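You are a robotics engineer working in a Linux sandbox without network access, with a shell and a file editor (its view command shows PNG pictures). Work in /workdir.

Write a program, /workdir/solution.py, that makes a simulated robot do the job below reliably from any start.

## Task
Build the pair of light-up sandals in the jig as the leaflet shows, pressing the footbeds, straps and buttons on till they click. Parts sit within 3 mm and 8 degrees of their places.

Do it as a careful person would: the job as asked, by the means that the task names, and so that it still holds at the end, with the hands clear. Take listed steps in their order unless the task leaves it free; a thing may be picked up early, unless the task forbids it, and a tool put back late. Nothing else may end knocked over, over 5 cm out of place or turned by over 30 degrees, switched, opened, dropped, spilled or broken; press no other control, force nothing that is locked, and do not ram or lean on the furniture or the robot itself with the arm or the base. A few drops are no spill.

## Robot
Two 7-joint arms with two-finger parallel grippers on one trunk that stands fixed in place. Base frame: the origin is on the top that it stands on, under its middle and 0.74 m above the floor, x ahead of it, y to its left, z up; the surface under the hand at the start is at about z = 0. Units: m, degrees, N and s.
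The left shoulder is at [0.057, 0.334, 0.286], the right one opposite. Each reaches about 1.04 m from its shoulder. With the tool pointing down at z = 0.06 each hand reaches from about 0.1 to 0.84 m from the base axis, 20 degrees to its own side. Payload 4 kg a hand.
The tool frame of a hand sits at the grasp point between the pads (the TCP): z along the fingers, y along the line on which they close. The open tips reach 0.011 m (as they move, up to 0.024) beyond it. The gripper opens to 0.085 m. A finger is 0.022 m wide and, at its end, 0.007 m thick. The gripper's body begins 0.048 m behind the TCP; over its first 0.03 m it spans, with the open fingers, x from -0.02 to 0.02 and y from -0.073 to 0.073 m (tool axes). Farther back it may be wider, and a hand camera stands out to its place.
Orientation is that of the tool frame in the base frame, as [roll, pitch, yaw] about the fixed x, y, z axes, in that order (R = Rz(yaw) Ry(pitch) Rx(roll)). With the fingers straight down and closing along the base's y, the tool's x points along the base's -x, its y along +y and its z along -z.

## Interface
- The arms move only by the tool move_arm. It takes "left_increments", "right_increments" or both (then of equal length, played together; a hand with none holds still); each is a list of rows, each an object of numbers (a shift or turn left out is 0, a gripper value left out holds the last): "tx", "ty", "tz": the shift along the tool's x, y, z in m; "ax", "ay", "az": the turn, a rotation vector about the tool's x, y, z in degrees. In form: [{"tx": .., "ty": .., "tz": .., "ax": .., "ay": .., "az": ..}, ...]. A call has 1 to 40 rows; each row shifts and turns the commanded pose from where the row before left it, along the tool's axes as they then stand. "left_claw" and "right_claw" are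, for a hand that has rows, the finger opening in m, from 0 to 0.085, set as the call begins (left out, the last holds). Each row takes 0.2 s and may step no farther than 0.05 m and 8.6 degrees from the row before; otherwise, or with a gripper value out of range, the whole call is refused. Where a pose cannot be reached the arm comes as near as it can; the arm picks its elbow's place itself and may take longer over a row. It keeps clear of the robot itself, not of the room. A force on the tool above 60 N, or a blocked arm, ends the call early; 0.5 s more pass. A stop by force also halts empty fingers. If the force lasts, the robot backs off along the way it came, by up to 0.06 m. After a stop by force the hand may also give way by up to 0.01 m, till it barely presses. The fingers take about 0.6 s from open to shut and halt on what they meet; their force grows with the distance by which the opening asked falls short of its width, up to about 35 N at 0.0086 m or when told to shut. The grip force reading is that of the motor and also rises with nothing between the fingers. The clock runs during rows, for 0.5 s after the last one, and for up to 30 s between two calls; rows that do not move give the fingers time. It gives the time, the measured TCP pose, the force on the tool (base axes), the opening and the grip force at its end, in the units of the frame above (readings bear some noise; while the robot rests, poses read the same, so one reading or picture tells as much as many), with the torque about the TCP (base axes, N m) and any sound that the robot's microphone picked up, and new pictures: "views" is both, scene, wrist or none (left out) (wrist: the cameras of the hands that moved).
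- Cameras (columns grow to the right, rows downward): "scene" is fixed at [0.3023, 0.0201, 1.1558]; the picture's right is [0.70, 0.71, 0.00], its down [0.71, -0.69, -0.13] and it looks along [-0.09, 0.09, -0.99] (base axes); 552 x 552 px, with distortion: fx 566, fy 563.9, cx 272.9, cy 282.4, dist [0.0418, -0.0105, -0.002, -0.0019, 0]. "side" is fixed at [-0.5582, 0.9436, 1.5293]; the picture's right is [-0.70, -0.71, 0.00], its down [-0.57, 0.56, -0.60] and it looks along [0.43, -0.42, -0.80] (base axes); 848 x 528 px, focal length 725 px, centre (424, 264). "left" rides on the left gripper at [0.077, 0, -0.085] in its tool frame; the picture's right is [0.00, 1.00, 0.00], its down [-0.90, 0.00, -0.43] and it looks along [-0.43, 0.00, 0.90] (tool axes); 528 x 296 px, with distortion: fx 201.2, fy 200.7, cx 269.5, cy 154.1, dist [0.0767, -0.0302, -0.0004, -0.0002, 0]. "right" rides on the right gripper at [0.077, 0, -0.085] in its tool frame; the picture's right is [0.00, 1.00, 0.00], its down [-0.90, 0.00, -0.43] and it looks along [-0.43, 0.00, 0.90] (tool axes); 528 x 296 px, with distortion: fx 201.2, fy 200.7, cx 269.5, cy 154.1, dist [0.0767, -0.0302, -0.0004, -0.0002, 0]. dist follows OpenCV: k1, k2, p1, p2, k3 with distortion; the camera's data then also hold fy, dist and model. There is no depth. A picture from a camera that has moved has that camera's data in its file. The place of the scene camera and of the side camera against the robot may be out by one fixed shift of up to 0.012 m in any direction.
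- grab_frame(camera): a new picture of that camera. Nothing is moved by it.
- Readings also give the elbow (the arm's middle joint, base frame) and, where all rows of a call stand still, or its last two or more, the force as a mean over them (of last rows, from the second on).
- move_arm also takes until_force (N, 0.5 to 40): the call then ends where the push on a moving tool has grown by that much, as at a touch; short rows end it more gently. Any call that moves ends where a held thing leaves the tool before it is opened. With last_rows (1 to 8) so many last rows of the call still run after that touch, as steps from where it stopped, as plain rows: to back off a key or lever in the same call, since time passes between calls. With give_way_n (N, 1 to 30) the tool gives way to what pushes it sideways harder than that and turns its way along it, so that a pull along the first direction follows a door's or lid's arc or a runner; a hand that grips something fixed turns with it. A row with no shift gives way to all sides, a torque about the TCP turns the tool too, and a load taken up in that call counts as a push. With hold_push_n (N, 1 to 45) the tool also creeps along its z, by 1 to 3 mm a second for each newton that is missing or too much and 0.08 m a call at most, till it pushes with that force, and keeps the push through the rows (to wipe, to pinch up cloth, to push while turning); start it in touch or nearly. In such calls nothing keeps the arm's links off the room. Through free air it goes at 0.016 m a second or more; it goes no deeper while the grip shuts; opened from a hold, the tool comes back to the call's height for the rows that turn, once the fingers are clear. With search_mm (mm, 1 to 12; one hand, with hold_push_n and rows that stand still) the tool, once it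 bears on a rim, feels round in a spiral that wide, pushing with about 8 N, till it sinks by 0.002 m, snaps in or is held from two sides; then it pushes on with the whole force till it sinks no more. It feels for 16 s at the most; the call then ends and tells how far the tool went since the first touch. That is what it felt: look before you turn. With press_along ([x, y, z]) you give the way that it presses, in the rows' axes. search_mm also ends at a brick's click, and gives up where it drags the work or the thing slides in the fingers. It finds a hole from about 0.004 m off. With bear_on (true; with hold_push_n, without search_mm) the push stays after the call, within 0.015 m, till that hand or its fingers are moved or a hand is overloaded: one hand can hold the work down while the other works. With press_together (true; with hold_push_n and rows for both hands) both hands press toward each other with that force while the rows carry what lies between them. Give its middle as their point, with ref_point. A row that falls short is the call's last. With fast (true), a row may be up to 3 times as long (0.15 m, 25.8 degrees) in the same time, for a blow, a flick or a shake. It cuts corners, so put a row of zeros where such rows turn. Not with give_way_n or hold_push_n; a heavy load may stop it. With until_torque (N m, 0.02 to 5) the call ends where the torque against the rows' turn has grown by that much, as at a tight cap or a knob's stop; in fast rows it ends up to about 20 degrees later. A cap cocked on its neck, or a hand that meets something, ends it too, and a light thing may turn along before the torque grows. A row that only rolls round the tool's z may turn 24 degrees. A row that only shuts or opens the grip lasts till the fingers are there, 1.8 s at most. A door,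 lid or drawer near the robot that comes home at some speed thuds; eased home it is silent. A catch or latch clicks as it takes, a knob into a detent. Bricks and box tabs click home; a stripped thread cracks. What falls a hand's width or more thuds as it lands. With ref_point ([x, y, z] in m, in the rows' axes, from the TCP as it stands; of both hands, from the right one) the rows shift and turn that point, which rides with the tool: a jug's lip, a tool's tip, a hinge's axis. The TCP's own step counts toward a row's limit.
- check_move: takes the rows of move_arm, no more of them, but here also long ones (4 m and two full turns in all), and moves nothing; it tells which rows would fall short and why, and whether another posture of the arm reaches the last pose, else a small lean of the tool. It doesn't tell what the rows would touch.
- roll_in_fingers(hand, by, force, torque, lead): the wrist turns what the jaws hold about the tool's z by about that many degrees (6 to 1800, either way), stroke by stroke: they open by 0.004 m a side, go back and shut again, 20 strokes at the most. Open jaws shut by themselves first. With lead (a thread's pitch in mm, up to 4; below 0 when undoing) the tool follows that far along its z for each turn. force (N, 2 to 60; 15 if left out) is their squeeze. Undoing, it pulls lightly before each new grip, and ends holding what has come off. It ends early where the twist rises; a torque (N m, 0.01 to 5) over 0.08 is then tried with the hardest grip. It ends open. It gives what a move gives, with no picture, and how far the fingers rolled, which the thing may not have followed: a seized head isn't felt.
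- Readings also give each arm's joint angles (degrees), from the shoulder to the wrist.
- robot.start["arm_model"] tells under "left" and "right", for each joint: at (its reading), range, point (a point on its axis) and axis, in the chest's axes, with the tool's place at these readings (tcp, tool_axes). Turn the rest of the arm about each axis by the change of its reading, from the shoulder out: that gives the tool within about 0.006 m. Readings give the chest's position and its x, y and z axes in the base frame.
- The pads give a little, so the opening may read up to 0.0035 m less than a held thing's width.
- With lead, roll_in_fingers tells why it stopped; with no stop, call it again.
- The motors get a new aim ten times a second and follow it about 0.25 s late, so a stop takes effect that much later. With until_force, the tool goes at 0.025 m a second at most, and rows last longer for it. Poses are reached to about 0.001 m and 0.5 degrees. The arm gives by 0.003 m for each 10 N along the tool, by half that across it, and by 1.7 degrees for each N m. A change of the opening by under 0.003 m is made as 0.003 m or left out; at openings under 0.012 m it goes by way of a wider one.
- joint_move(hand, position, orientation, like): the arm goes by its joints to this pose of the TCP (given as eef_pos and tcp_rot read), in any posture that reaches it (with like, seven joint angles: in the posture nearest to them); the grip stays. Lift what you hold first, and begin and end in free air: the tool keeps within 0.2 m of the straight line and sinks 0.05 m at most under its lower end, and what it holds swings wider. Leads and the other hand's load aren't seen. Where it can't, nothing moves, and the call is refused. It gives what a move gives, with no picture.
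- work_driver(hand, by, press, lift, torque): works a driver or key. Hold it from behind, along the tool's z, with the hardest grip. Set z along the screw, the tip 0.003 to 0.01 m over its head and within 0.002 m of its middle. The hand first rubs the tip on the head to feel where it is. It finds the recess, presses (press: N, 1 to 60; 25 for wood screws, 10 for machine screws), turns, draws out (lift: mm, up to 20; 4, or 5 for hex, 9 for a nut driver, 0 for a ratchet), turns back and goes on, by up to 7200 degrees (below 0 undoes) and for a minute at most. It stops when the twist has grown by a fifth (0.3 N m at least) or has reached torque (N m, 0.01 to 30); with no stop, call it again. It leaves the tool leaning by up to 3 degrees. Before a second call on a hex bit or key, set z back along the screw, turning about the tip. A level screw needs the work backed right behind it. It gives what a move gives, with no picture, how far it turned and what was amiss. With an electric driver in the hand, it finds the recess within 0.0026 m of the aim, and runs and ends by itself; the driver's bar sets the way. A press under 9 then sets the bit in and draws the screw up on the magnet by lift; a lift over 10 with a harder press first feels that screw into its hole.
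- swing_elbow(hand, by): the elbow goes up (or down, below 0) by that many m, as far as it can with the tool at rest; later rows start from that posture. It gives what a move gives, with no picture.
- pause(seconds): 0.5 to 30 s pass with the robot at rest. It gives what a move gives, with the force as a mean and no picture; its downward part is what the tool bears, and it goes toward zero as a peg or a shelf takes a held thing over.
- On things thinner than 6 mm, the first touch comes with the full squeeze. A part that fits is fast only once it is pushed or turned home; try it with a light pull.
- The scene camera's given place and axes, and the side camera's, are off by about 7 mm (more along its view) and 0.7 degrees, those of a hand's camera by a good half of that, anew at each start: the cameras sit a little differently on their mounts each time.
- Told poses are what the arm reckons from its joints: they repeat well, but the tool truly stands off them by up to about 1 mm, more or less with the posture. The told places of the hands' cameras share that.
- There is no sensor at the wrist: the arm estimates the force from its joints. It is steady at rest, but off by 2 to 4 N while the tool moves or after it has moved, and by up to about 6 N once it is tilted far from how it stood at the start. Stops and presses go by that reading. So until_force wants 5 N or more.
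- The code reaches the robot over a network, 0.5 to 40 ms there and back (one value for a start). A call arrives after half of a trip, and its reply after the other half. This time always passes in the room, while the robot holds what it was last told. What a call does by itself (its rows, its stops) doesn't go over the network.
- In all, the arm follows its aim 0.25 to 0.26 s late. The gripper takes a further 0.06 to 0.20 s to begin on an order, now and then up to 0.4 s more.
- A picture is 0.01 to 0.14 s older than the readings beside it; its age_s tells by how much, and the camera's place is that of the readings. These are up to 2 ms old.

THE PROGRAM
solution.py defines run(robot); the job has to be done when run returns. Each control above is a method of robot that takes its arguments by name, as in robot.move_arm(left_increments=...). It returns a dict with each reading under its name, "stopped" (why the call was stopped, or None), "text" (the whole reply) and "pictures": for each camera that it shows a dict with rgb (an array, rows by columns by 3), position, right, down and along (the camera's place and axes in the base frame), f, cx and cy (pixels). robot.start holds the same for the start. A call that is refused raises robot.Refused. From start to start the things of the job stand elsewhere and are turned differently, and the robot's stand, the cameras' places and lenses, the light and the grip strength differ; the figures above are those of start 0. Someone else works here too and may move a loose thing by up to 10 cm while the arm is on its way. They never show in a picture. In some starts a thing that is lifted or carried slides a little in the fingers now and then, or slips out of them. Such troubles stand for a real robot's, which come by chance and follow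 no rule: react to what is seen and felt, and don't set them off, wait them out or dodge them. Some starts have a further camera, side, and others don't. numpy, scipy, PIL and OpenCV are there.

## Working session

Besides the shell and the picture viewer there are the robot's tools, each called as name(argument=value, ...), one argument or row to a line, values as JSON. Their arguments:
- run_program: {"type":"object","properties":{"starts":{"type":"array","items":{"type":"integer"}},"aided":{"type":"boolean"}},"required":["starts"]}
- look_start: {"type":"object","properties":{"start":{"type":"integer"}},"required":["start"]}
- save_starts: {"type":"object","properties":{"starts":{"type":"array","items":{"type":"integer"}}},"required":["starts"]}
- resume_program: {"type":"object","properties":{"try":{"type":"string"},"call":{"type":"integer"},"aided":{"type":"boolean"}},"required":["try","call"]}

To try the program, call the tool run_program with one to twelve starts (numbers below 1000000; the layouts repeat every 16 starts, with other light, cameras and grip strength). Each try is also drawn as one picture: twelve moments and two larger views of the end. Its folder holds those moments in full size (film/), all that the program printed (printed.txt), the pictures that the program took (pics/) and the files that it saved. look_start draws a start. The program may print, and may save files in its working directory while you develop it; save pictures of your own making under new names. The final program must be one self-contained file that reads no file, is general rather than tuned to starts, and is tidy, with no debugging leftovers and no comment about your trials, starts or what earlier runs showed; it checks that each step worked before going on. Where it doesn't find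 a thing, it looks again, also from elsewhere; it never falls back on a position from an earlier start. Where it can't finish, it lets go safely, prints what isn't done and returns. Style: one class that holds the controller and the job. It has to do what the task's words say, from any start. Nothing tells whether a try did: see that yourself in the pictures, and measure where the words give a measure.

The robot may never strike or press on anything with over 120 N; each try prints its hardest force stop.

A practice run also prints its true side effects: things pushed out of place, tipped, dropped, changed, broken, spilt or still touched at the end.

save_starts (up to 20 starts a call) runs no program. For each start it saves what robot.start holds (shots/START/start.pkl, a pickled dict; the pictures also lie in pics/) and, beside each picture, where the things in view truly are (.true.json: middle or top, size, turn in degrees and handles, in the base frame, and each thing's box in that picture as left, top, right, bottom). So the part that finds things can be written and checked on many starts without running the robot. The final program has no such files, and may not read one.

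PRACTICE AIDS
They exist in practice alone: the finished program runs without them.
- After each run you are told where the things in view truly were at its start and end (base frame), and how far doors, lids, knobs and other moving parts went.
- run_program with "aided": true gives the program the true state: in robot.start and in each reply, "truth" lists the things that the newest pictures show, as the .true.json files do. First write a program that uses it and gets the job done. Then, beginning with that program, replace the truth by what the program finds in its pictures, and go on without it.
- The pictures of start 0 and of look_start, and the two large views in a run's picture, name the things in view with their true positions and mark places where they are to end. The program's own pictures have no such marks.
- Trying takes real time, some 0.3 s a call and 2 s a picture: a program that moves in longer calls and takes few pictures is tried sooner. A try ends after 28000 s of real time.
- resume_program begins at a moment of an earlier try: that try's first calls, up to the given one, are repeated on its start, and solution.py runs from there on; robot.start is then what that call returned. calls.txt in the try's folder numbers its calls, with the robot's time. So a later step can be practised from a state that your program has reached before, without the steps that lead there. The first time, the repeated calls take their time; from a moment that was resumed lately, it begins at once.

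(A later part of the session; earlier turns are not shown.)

```bash
cd /workdir && wc -l src/*.py && cat src/6_pick.py && cat tmp/t_tip.py
```

```text
   440 src/1_head.py
    30 src/2_class.py
   284 src/3_motion.py
   203 src/4_vision.py
   473 src/5_find.py
   452 src/6_pick.py
   207 src/7_place.py
     4 src/9_end.py
  2093 total
    # ------------------------------------------------------------ planning a grip

    def dots(self, parts):
        """Points on the jig and on these parts."""
        things = [(self.jig_model, self.jig), *self.bodies(parts)]
        return np.vstack([carry(pose, model["dots"]) for model, pose in things])

    def obstacles(self, parts, around):
        """Points on the jig and on these parts within the gripper's span of a place."""
        dots = self.dots(parts)
        return dots[length((dots - around)[:, :2]) < np.minimum(0.11 + 2 * dots[:, 2], 0.2)]

    @staticmethod
    def finger_room(tool, width, dots):
        """Least distance of these points from the gripper as it straddles something of this width."""
        half, tip = width / 2 + MARGIN, tip_reach(width)
        x, y, z = carry(inv(tool), dots).T
        boxes = [(0, 0.011, half + 0.008, tip), (0, 0.009, half + 0.019, tip - 0.014),
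                 (0, 0.02, half + 0.032, tip - 0.036), (0, 0.04, 0.073, -0.048),
                 (0.078, 0.023, 0.025, -0.072), (-0.04, 0.028, 0.03, -0.097)]
        return math.sqrt(min(((abs(x - ahead) - deep).clip(0) ** 2 + (abs(y) - wide).clip(0) ** 2
                              + (z - end).clip(0) ** 2).min(initial=0.01) for ahead, deep, wide, end in boxes))

    def fitting_holds(self, kind, poses, dots):
        """The holds in which a part that stands upright in one of these poses can be taken and then fitted.

        A hold has a cost, the tool's pose, the part's width, the span to be straddled, and the turn that the closing
        fingers give the part."""
        point, width, angle = kind["grip"]
        for pose, yaw in itertools.product(poses, (0, 180)):
            options = []
            for offset in (0, 0.004, -0.004):
                tool = pose @ frame(point, down(yaw + angle)) @ frame([offset, 0, -tip_reach(width)])
                room = self.finger_room(tool, width, dots)
                if room > 0.001:
                    options.append((150 * abs(offset) + 2 * math.exp(-room / 0.004), tool))
            if options:
                cost, tool = min(options, key=lambda option: option[0])
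                yield dict(cost=cost, tool=tool, width=width, span=width, turn=frame(), final=True)

    def fetching_holds(self, kind, pose, dots, twists):
        """The holds in which a part can be taken however it lies, to be set down more nearly upright.

        Fingers that are twisted about the vertical turn a low part as they close. A tall part would topple, so they
        are tilted sideways instead."""
        own, yaws = carry(pose, kind["model"]["dots"]), range(0, 360, min(kind["period"], 180))
        for (point, width, angle), yaw, twisted, lean in itertools.product(
                kind["handles"], yaws, twists, (0, 14, -14, 26, -26, 38, 47, *LEANS)):
            skew, roll = (0, twisted) if np.ptp(own[:, 2]) > 0.03 else (twisted, 0)
            handle, span = carry(pose, point), width + 0.0005 * abs(twisted)
            tip = tip_reach(width) - width / 2 * math.sin(math.radians(abs(roll)))
            swing = frame(handle, yaw=skew) @ frame(-handle)
            axis = (swing @ pose)[:3, :3] @ turn(Z, yaw + angle) @ Y
            slope, options = math.degrees(math.asin(np.clip(axis[2], -1, 1))) + roll, []
            if abs(slope) > 35 or span + 2 * MARGIN > OPEN or roll and not 0.008 < width < 0.03:
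                continue
            rot = down(math.degrees(math.atan2(-axis[0], axis[1]))) @ turn(X, -slope) @ turn(Y, lean)
            for offset, depth in itertools.product((0, 0.004, -0.004, 0.008, -0.008), (0.007, 0.002, -0.001)):
                tool = frame(handle, rot) @ frame([offset, 0, depth - tip])
                tool = raised(tool, max(own[:, 2].min() + 0.002 - tip_height(tool, width), 0))
                x, _, z = carry(inv(tool), handle)
                inset = 0.0047 - math.hypot(max(abs(x) - 0.0058, 0), max(z - tip + 0.0047, 0))
                if inset > -0.001:
                    options.append((landing(kind, inv(tool) @ swing @ pose, width)[0] + 100 * abs(x)
                                    + 2 * math.exp(-inset / 0.002), tool))
            for cost, tool in sorted(options, key=lambda option: option[0]):
                _, y, z = carry(inv(tool), own).T
                high = z < tip - 0.014 if width > 0.008 else own[:, 2] > tip_height(tool, width)
                near = np.vstack([dots, own[(abs(y) > span / 2 + 0.002) & high | (z < -0.045)]])
                room = self.finger_room(tool, span, near)
                if room > 0.001 and min(self.finger_room(raised(tool, 0.02), span, dots),
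                                        self.finger_room(backed(tool, 0.06), span, near)) > 0.001:
                    cost += abs(lean) / 36 + (abs(slope) + abs(skew)) / 20 + 2 * math.exp(-room / 0.004)
                    yield dict(cost=cost, tool=tool, width=width, span=span, turn=swing, final=False)
                    break

    def rough_holds(self, kind, pose, dots):
        """The holds in which a small part can be pinched anyhow, to be taken out of a tight spot."""
        own, width = carry(pose, kind["corners"]), np.ptp(kind["corners"], axis=0).min()
        for yaw, lean in itertools.product(range(0, 360, 15) if is_small(kind) else [], (0, 20, -20)):
            rot = down(yaw, lean)
            across = (own - middle(kind, pose)) @ rot[:, 1]
            centre, span = middle(kind, pose) + rot[:, 1] * (across.max() + across.min()) / 2, np.ptp(across)
            for depth, offset in itertools.product((0.002, -0.001, -0.004), (0, 5, -5, 9, -9, 12, -12)):
                tool = frame(centre, rot) @ frame([offset / 1000, 0, depth - tip_reach(width)])
                tool = raised(tool, max(own[:, 2].min() + 0.002 - tip_height(tool, width), 0))
                x, _, z = carry(inv(tool) @ pose, kind["model"]["dots"]).T
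                covered = ((abs(x) < 0.009) & (z < tip_reach(width) - 0.0015)).mean()
                if covered > 0.1 and all(self.finger_room(raised(tool, by), span, dots) > 0.0012 for by in (0, 0.02)):
                    yield dict(cost=abs(lean) / 20 + 100 * span - 2 * math.log(covered), tool=tool, width=width,
                               span=span, turn=frame(), final=False)
                    break

    def seat(self, side, kind):
        """Where a part belongs."""
        return self.jig @ frame(np.array([NEST_X[side], 0, NEST_FLOOR]) / 1000 + kind["seat"])

    def ways_in(self, side, kind, grip):
        """Paths of the tool down to the part's seat, for a part that lies so in the hand, and how crowded they are.

        Fingers well behind their proper place would catch on the outsole's rim, which narrows toward the heel."""
        seat, support = self.seat(side, kind), self.sandals[side].get(kind.get("stud"))
        dots = self.obstacles([part for part in self.built() if part is not support], seat[:3, 3])
        tools, (point, width, _) = [twin @ inv(grip) for twin in twins(kind, seat)], kind["grip"]
        rooms = np.array([self.finger_room(raised(tool, 0 if kind["force"] else kind["inside"]), width, dots)
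                          for tool in tools])
        behind = [(inv(seat) @ tool)[1, 3] < point[1] - 0.0065 for tool in tools]
        return ([[raised(tool, LIFT - seat[2, 3]), tool] for tool in tools],
                np.where(behind, np.inf, 2 * np.exp(-rooms / 0.004)))

    def onward_costs(self, side, kind, grips):
        """For each hand and each of these grips, the cost of taking the part to its seat."""
        paths, crowding = map(np.concatenate, zip(*(self.ways_in(side, kind, grip) for grip in grips)))
        return np.array([(self.rank(hand, paths, kind["grip"][1])[0] + crowding).reshape(len(grips), -1).min(1)
                         for hand in SIDES])

    def has_failed(self, tool):
        """Whether the fingers have just missed the part from about this pose."""
        return any(length(twist(inv(tool) @ old) * np.repeat([20, 1], 3)) < 0.3 for old in self.shunned)

    def is_covered(self, part):
        """Whether this is a button that lies under a fitted strap, so that it can't be lifted."""
        own, dots = carry(part["pose"], part["kind"]["model"]["dots"]), self.dots(self.built())
        above = dots[dots[:, 2] > own[:, 2].max() + 0.003]
        return "stud" in part["kind"] and cKDTree(own[:, :2]).query(above[:, :2])[0].min(initial=1) < 0.001

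    def approach(self, side, part):
        """Bring a hand above the part, if possible in a hold in which it can fit it; gives the hand and the hold.

        The hold also tells how the part lies between the open fingers, and between the closed ones."""
        kind, pose = part["kind"], part["pose"]
        dots = self.obstacles([other for other in self.loose + self.built() if other is not part], pose[:3, 3])
        choices = (self.fitting_holds(kind, twins(kind, pose) if side and on_bench(pose) else [], dots),
                   *(self.fetching_holds(kind, pose, dots, twists) for twists in ([0], [16, -16, 30, -30])),
                   self.rough_holds(kind, pose, dots))
        for holds in [] if self.is_covered(part) else choices:
            holds = [dict(hold, lie=inv(hold["tool"]) @ pose, grip=inv(hold["tool"]) @ hold["turn"] @ pose)
                     for hold in holds if not self.has_failed(hold["tool"])]
            if holds:
                costs, tools, spans, grips = ([hold[key] for hold in holds] for key in ("cost", "tool", "span", "grip"))
                costs = self.random.uniform(costs, np.add(costs, self.daring))
                costs = costs + (self.onward_costs(side, kind, grips) if holds[0]["final"] else 0)
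                reached = self.reach(SIDES, [[backed(tool, LIFT), tool, backed(tool, 0.04)] for tool in tools], costs,
                                     openings=np.array(spans) + 2 * MARGIN)
                if reached:
                    return reached[0], holds[reached[1]]
        self.shunned, self.hindrance = [], side and self.neighbour(part)
        if not self.hindrance:
            stuck, (across, _, height) = bool(side and self.daring), middle(kind, inv(self.jig) @ pose)
            self.forget(part)
            self.lose(pose[:3, 3], fallen=stuck or bool(side) and not on_bench(pose))
            if stuck and "stud" in kind and height > (NEST_FLOOR + SOLE_TOP) / 1000:
                self.tip_out("left" if across < 0 else "right")
            elif stuck:
                self.drag(part, dots)
        raise RuntimeError("no hand can get at it")

    def drag(self, part, dots):
        """Put shut finger tips on a part that can't be gripped, and draw it a little way toward open ground."""
        own, paths, costs = carry(part["pose"], part["kind"]["model"]["dots"]), [], []
        tall = cKDTree(dots[dots[:, 2] > own[:, 2].min() + 0.003, :2])
        for spot in self.random.choice(own[own[:, 2] > own[:, 2].max() - 0.003], 600):
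            yaw, bearing, lean, x, y = self.random.uniform((0, 0, -25, -0.005, -0.005), (360, 360, 40, 0.005, 0.005))
            tool, way = frame(spot, down(yaw, lean)) @ frame([x, y, -tip_reach(0)]), frame(turn(Z, bearing) @ X * 0.02)
            if all(self.finger_room(pose, 0, dots) > 0.001 for pose in (tool, backed(tool, 0.04), way @ tool)):
                room = min(tall.query(carry(way, own)[:, :2])[0].min(), self.room_gap(carry(way, own)).min(), 0.02)
                paths.append([backed(tool, LIFT), tool, way @ tool])
                costs.append(abs(lean) / 30 - room / 0.003)
        reached = paths and self.reach(SIDES, paths, np.array(costs), openings=np.zeros(len(paths)))
        if reached:
            hand, (_, tool, end), self.straddle = reached[0], paths[reached[1]], 0
            self.move(hand, claw=0, rest=3)
            if self.lower(hand, backed(tool, 0.006)) and not self.sink(hand, raised(tool, -0.01)):
                self.move(hand, end @ inv(tool) @ raised(self.aim[hand], self.lag(hand) - 0.0015), step=0.003,
                          until_force=10)
            self.rise(hand)

    def lower(self, hand, tool):
        """Go in to this pose from above it; tells whether nothing was in the way."""
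        return not (self.move(hand, backed(tool, 0.045), until_force=7)
                    or self.move(hand, tool, step=0.004, until_force=7))

    def tip_out(self, side):
        """Raise a sandal's heel by its strap till what lies loose on the footbed slides off, and put it back.

        The sandal counts as not built until it is seen in its nest again."""
        sandal = self.sandals[side]
        sole, strap, front = (sandal[name] for name in (side + " outsole", "heel strap", "toe strap"))
        (point, width, _), toe = strap["kind"]["grip"], sole["pose"] @ frame(SOLE[:, 1].max() / 1000 * Y)
        tilts = [raised(toe @ frame(rot=turn(X, -angle)) @ inv(toe), 0.007) for angle in range(0, 66, 5)]
        tools = [strap["pose"] @ frame(point, down(90 * sign, lean * sign)) @ frame(-tip_reach(width) * Z)
                 for lean in (35, 25, 15) for sign in (1, -1)]
        reached = self.reach(SIDES, [[backed(tool, LIFT), tool, tilts[7] @ tool, tilts[-1] @ tool] for tool in tools])
        if not reached:
            return
        hand, tool, self.straddle = reached[0], tools[reached[1]], width + 2 * MARGIN
        self.move(hand, claw=self.straddle, rest=2)
        if not (self.lower(hand, tool) and self.squeeze(hand, width)):
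            return
        self.sandals[side], poses = {}, [tilt @ tool for tilt in tilts]
        self.play(hand, poses + poses[-1:] * 6)
        if self.squeeze(hand, width):
            risen = np.argmin([length((pose - self.aim[hand])[:3, 3]) for pose in poses])
            self.play(hand, poses[risen::-1], until_force=10)
            self.enter(hand, sole["kind"], tool)
        self.let_go(hand)
        self.lose(toe[:3, 3], fallen=True)
        view = self.vantage(SIDES, middle(front["kind"], front["pose"]), 0.16, 0)
        if view and self.is_seen(view, front, list(sandal.values())):
            self.sandals[side] = sandal

    def is_seen(self, view, part, around):
        """Whether the picture shows the part in its place among these others."""
        pose, quality = self.fit(view, part["kind"]["model"], part["pose"], (1.5, 1.5, 0.1, 0.03, 0.03, 3),
                                 others=self.bodies(other for other in around + self.built() if other is not part))
        return quality > 0.5 and length((pose - part["pose"])[:3, 3]) < 0.003

    def neighbour(self, part):
        """One of the loose parts that stand closest and highest around this one, or None."""
        options = [(0.0, None)]
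        for other in self.loose:
            dots = carry(other["pose"], other["kind"]["model"]["dots"]) - middle(part["kind"], part["pose"])
            if other is not part:
                crowding = (0.045 + 2 * dots[:, 2] - length(dots[:, :2])).max()
                options.append((crowding * self.random.uniform(0.3, 1), other))
        return best_of(options)[1]

    # ------------------------------------------------------------ picking up and putting down

    def look_again(self, hand, part):
        """The part as a new picture shows it, or None."""
        view, kind = self.look(hand), part["kind"]
        self.forget(part)
        self.take_stock(view)
        for other in self.loose:
            if other["kind"] is kind and length((other["pose"] - part["pose"])[:3, 3]) < 0.02:
                return other
        pose, quality = self.fit(view, kind["model"], part["pose"], (3, 3, 0, 0, 0, 5 * (kind["period"] > 30)))
        if quality < 0.6 or any(self.overlap(other, part) for other in self.loose):
            return None
        self.loose.append(dict(part, pose=pose))
        return self.loose[-1]

    def hover(self, side, part):
        """Hold open fingers above the part, seen anew if it can be; gives the part, the hand and the hold."""
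        for _ in range(4):
            hand, hold = self.approach(side, part)
            self.straddle = hold["span"] + 2 * MARGIN
            self.move(hand, claw=self.straddle, rest=2)
            seen = self.look_again(hand, part) if on_bench(part["pose"]) else part
            if seen is None and any(self.overlap(other, part) for other in self.loose):
                break
            part = seen or part
            part["pose"] = min(twins(part["kind"], part["pose"]),
                               key=lambda pose: length(twist(inv(self.aim[hand] @ hold["lie"]) @ pose)[3:]))
            tool = part["pose"] @ inv(hold["lie"])
            miss = twist(inv(self.aim[hand]) @ backed(tool, LIFT))
            dots = self.obstacles([other for other in self.loose + self.built() if other is not part], tool[:3, 3])
            room = self.finger_room(tool, hold["span"], dots)
            if length(miss[:3]) < 0.008 and length(miss[3:]) < 0.27 and room > 0.0005:
                return part, hand, hold
        self.lose(part["pose"][:3, 3])
        raise RuntimeError("it isn't where it was")

    def look_closely(self, hand, part):
        """The part with its pose as it is seen from just above; raises if it isn't there."""
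        kind, pose, sure = part["kind"], part["pose"], any(part is other for other in self.loose)
        view = self.look(hand)
        pose, quality = self.fit(view, kind["model"], pose, (2, 2, 0, 0, 0, 6 * (kind["period"] > 30)),
                                 (5, 3, 2) if sure else (8, 5, 3, 2))
        if "stud" in kind and self.hole_darkness([view], rolled(kind, pose)) > 0.25:
            self.forget(part)
            self.lose(pose[:3, 3], fallen=True)
            raise RuntimeError("it lies upside down")
        if quality < (0.4 if sure else 0.55):
            self.rise(hand)
            pose, part = part["pose"], sure and self.look_again(hand, part)
            if not part or length((part["pose"] - pose)[:3, 3]) > 0.002:
                puzzling = len(self.shunned) > 2
                self.forget(puzzling and part)
                self.lose(pose[:3, 3], fallen=puzzling)
                raise RuntimeError("it isn't where it was")
        part["pose"] = pose
        return part

    def pick(self, side, part):
        """Take the part up; tells whether the grip is one in which it can be fitted."""
        self.last_place = part["pose"][:3, 3]
        part, hand, hold = self.hover(side, part)
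        kind, tool = part["kind"], part["pose"] @ inv(hold["lie"])
        self.shunned.append(tool)
        above = carry(part["pose"], kind["model"]["dots"])[:, 2].max() - tip_height(tool, hold["span"]) + 0.016
        touched = self.move(hand, backed(tool, above), rest=1, until_force=7)
        if not touched and on_bench(part["pose"]):
            part = self.look_closely(hand, part)
            tool = part["pose"] @ inv(hold["lie"])
            self.move(hand, backed(tool, above))
        self.forget(part)
        way = [backed(tool, height) for height in np.linspace(above, 0, min(math.ceil(above / 0.004), 30) + 1)[1:]]
        touched = touched or self.play(hand, way, until_force=7)
        if touched or not self.grasp(hand, kind, hold, tool):
            self.doubted = part["pose"][2, :3] * bool(touched or not (self.is_empty(hand) and hold["final"]))
            self.lose(part["pose"][:3, 3], fallen=True)
            raise RuntimeError("the fingers didn't get hold of it")
        self.move(hand, raised(self.aim[hand], 0.01), step=0.004)
        self.rise(hand)
        self.shunned = []
        if hold["final"]:
            self.see_load(self.look(hand), 0.0025)
        return hold["final"]

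    def squeeze(self, hand, width):
        """Close the fingers on something of this width; tells whether there is anything between them.

        As a soft part gives way the robot may take it for lost and halt the fingers; they are then told anew."""
        claw = width - SQUEEZE
        for _ in range(6):
            before = self.opening(hand)
            if self.move(hand, claw=claw, rest=3):
                claw = min(claw, self.opening(hand) - LEAST_STROKE)
            elif abs(self.opening(hand) - before) < 0.0004:
                break
        return not self.is_empty(hand)

    def grasp(self, hand, kind, hold, tool):
        """Close the fingers, which are meant to be at this tool pose; tells whether they hold the part."""
        if not self.squeeze(hand, hold["width"]):
            return False
        miss = self.opening(hand) - hold["width"]
        proper = -0.003 < miss < 0.0012 if is_small(kind) else miss < 0.005
        if not proper and (hold["final"] or not is_small(kind)):
            return False
        grip = nudge(twist(inv(self.tool(hand)) @ tool) * [1, 0, 1, 0, 1, 0]) @ hold["grip"]
        self.held = dict(hand=hand, kind=kind, grip=grip, width=hold["width"], gap=self.opening(hand),
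                         trusted=not is_small(kind) or proper and on_bench(tool @ hold["lie"]))
        self.feel_load()
        return True

    def is_empty(self, hand):
        return self.reading[hand + "_finger_force"] < 1.5 or self.opening(hand) < 0.0012

    def feel_load(self):
        """Follow the held part as it squashes or springs back between the fingers; raises if it is gone."""
        held, hand = self.held, self.held["hand"]
        force, gap = self.reading[hand + "_finger_force"], self.opening(hand)
        if self.is_empty(hand):
            self.held = None
            self.move(hand, claw=gap - SQUEEZE, rest=3)
            if not self.is_empty(hand):
                self.held = dict(held, trusted=False)
                raise RuntimeError("it has slid in the fingers")
            self.lose(self.tool(hand)[:3, 3], fallen=True)
            raise RuntimeError("it slipped out of the fingers")
        grip = raised(held["grip"], tip_reach(gap) - tip_reach(held["gap"]))
        share = min((gap + force / PAD_STIFFNESS) / held["width"], 1)
        held.update(grip=grip, gap=gap, model=squashed(held["kind"]["model"], grip, share))

    def see_load(self, view, limit):
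        """Update how the part lies in the hand from this picture; raises if it has shifted by more than the limit."""
        held, tool = self.held, view["tool"]
        before, tips = tool @ held["grip"], tool @ frame(tip_reach(held["gap"]) * Z)
        spread = ((0.7, 0.5, 0.1, 0.2, 0.4, 1) if held["kind"]["period"] == 360 else
                  (0.7, 0.03, 0.05, 0.03, 0.2, 0.03 if is_small(held["kind"]) else 0.4))
        pose, quality = self.fit(view, held["model"], before, spread, (4, 3, 2), tips)
        if quality > 0.3:
            held["grip"], view["hiders"][1] = inv(tool) @ pose, (held["model"], pose)
            if length((pose @ inv(before) @ tips - tips)[:3, 3]) > limit:
                raise RuntimeError("it has slid in the fingers")

    def let_go(self, hand):
        self.held = None
        self.move(hand, claw=max(self.straddle, self.opening(hand)), rest=2)
        self.rise(hand)

    def rise(self, hand):
        """Go up, slowly at first, to the height for travelling; empty fingers first draw back along themselves."""
        centres, radii = self.balls(hand, self.joints(hand)[None], self.opening(hand))
        missing, way = LIFT - (centres[0, :, 2] - radii).min(), raised if self.held else backed
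        if missing > 0.006:
            heights = np.r_[0.004, 0.009, 0.015, np.arange(0.03, missing, 0.02), missing, missing].clip(0, missing)
            self.play(hand, [way(self.aim[hand], height) for height in heights])

    def get_clear(self):
        """Free the working hand from whatever it was doing; it keeps what it holds properly."""
        if self.active and self.held:
            self.rise(self.active)
        elif self.active:
            self.let_go(self.active)

    def free_poses(self, kind, rest):
        """Poses on the bench in which a part that rests so would lie clear of everything, with their costs."""
        tree = cKDTree(self.dots(self.loose + self.built())[:, :2])
        dots = carry(rest, kind["model"]["dots"][::len(kind["model"]["dots"]) // 60 + 1])
        for cell, unseen in zip(self.cells, self.unseen):
            place = carry(self.jig, cell) * [1, 1, 0]
            if abs(cell[1]) < 0.25 and abs(cell[0]) < 0.55 and abs(cell[:2]).max() > 0.12:
                spans = [length((place - arm["shoulder"])[:2]) for arm in self.arms.values()]
                for yaw in range(0, 360, 45):
                    points = carry(frame(place, yaw=yaw), dots)
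                    room = min(tree.query(points[:, :2])[0].min(), self.room_gap(points).min())
                    if room > 0.015:
                        awkward = sum(max(0.3 - span, span - 0.62, 0) for span in spans)
                        yield 10 * awkward + unseen + 2 * math.exp(-room / 0.02), frame(place, yaw=yaw) @ rest

    def set_aside(self, side):
        """Put the held part down on a free spot, as nearly upright as the hand can lean.

        If it is upright and meant for a side, the spot is one from which a hand can take it to its seat."""
        hand, kind, grip, width = (self.held[key] for key in ("hand", "kind", "grip", "width"))
        for attempt in range(8):
            _, rest, fall = landing(kind, grip, width, 1 - attempt // 2 * 0.2)
            upright = rest[2, 2] > 0.985
            spots = sorted(self.free_poses(kind, rest),
                           key=lambda spot: spot[0] + self.random.uniform(0, 0.5 + attempt))
            paths, costs, regrips = [], [], []
            for cost, pose in spots[:120]:
                tool, dots = raised(pose @ inv(grip), fall), self.obstacles(self.loose + self.built(), pose[:3, 3])
                flat = frame(pose[:3, 3] * [1, 1, 0], yaw=heading(pose))
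                holds = list(self.fitting_holds(kind, [flat], dots))
                if len(holds) == 2 and self.finger_room(tool, width, dots) > 0.006:
                    paths.append([raised(tool, LIFT), tool, backed(tool, 0.04)])
                    costs.append(cost + holds[0]["cost"])
                    regrips += [[raised(hold["tool"], LIFT), hold["tool"]] for hold in holds]
                    next_grips = [inv(hold["tool"]) @ flat for hold in holds]
            if paths and side and upright:
                again = np.array([self.rank(other, regrips, OPEN)[0].reshape(-1, 2) for other in SIDES])
                costs = costs + (again + self.onward_costs(side, kind, next_grips)[:, None]).min((0, 2)).clip(0, 20)
            reached = paths and self.reach([hand], paths, np.array(costs))
            if reached and self.put_down(paths[reached[1]][1], upright):
                return
        raise RuntimeError("there is no free spot for it")

    def put_down(self, tool, upright):
        """Lower the held part to the bench and let go of it, unless a new picture shows something in the way."""
        hand, kind, width, pose = self.held["hand"], self.held["kind"], self.held["width"], tool @ self.held["grip"]
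        self.take_stock(self.look(hand))
        dots = self.obstacles(self.loose, tool[:3, 3])
        gap = cKDTree(carry(pose, kind["model"]["dots"])[:, :2]).query(dots[:, :2])[0].min(initial=1)
        if gap < 0.008 or self.finger_room(tool, width, dots) < 0.003:
            return False
        self.move(hand, raised(tool, 0.025))
        self.move(hand, raised(tool, -0.006), step=0.003, until_force=5)
        self.last_place = pose[:3, 3] * [1, 1, 0]
        if upright and self.held["trusted"] and abs(self.tool(hand) - tool)[2, 3] < 0.004:
            self.loose.append(dict(kind=kind, pose=frame(self.last_place, yaw=heading(pose)), worth=1.0))
        else:
            self.lose(self.last_place, fallen=True)
        self.held = None
        self.move(hand, claw=max(width, self.opening(hand) + LEAST_STROKE), rest=3)
        self.let_go(hand)
        return True

import dev,main,numpy as np,glob,time,pickle,sys,re,os
from main import *
done=set()
for d in sorted(glob.glob('runs/0[23]*_start*'),reverse=True):
    m=re.match(r'runs/(\d+)_start(\d+)',d); lay=int(m[2])%16; st=glob.glob(d+'/state_*')
    if lay in done or len(st)<3 or int(m[1])<30: continue
    try: c=dev.offline(f'{m[1]}_{m[2]}',sorted(int(f.split('_')[-1][:-4]) for f in st)[2])
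    except Exception as e: continue
    done.add(lay); out=[]
    for side in SIDES:
        k=c.kinds['heel strap']; (point,width,_)=k['grip']; toe=c.seat(side,c.kinds[side+' outsole'])@frame(0.0876*Y)
        tilts=[raised(toe@frame(rot=turn(X,-a))@inv(toe),0.007) for a in range(0,66,5)]
        tools=[c.seat(side,k)@frame(point,down(90*s,l*s))@frame(-tip_reach(width)*Z) for l in (35,25,15) for s in (1,-1)]
        parts=[dict(kind=c.kinds[n.format(s)],pose=c.seat(s,c.kinds[n.format(s)])) for n in STEPS for s in SIDES if not (s==side and n=='heel strap')]
        rooms=[round(1e3*c.finger_room(t,width,c.dots(parts)),1) for t in tools]
        for h in SIDES:
            c.resting[c.other(h)]=(np.array([[[0,0,5.]]]),np.array([0.01]))
            out.append(c.rank(h,[[backed(t,LIFT),t,tilts[7]@t,tilts[-1]@t] for t in tools],OPEN)[0].round(1))
    print(lay,(inv(c.jig)@c.leaflet)[:2,3].round(3),*out)
print(rooms)
```

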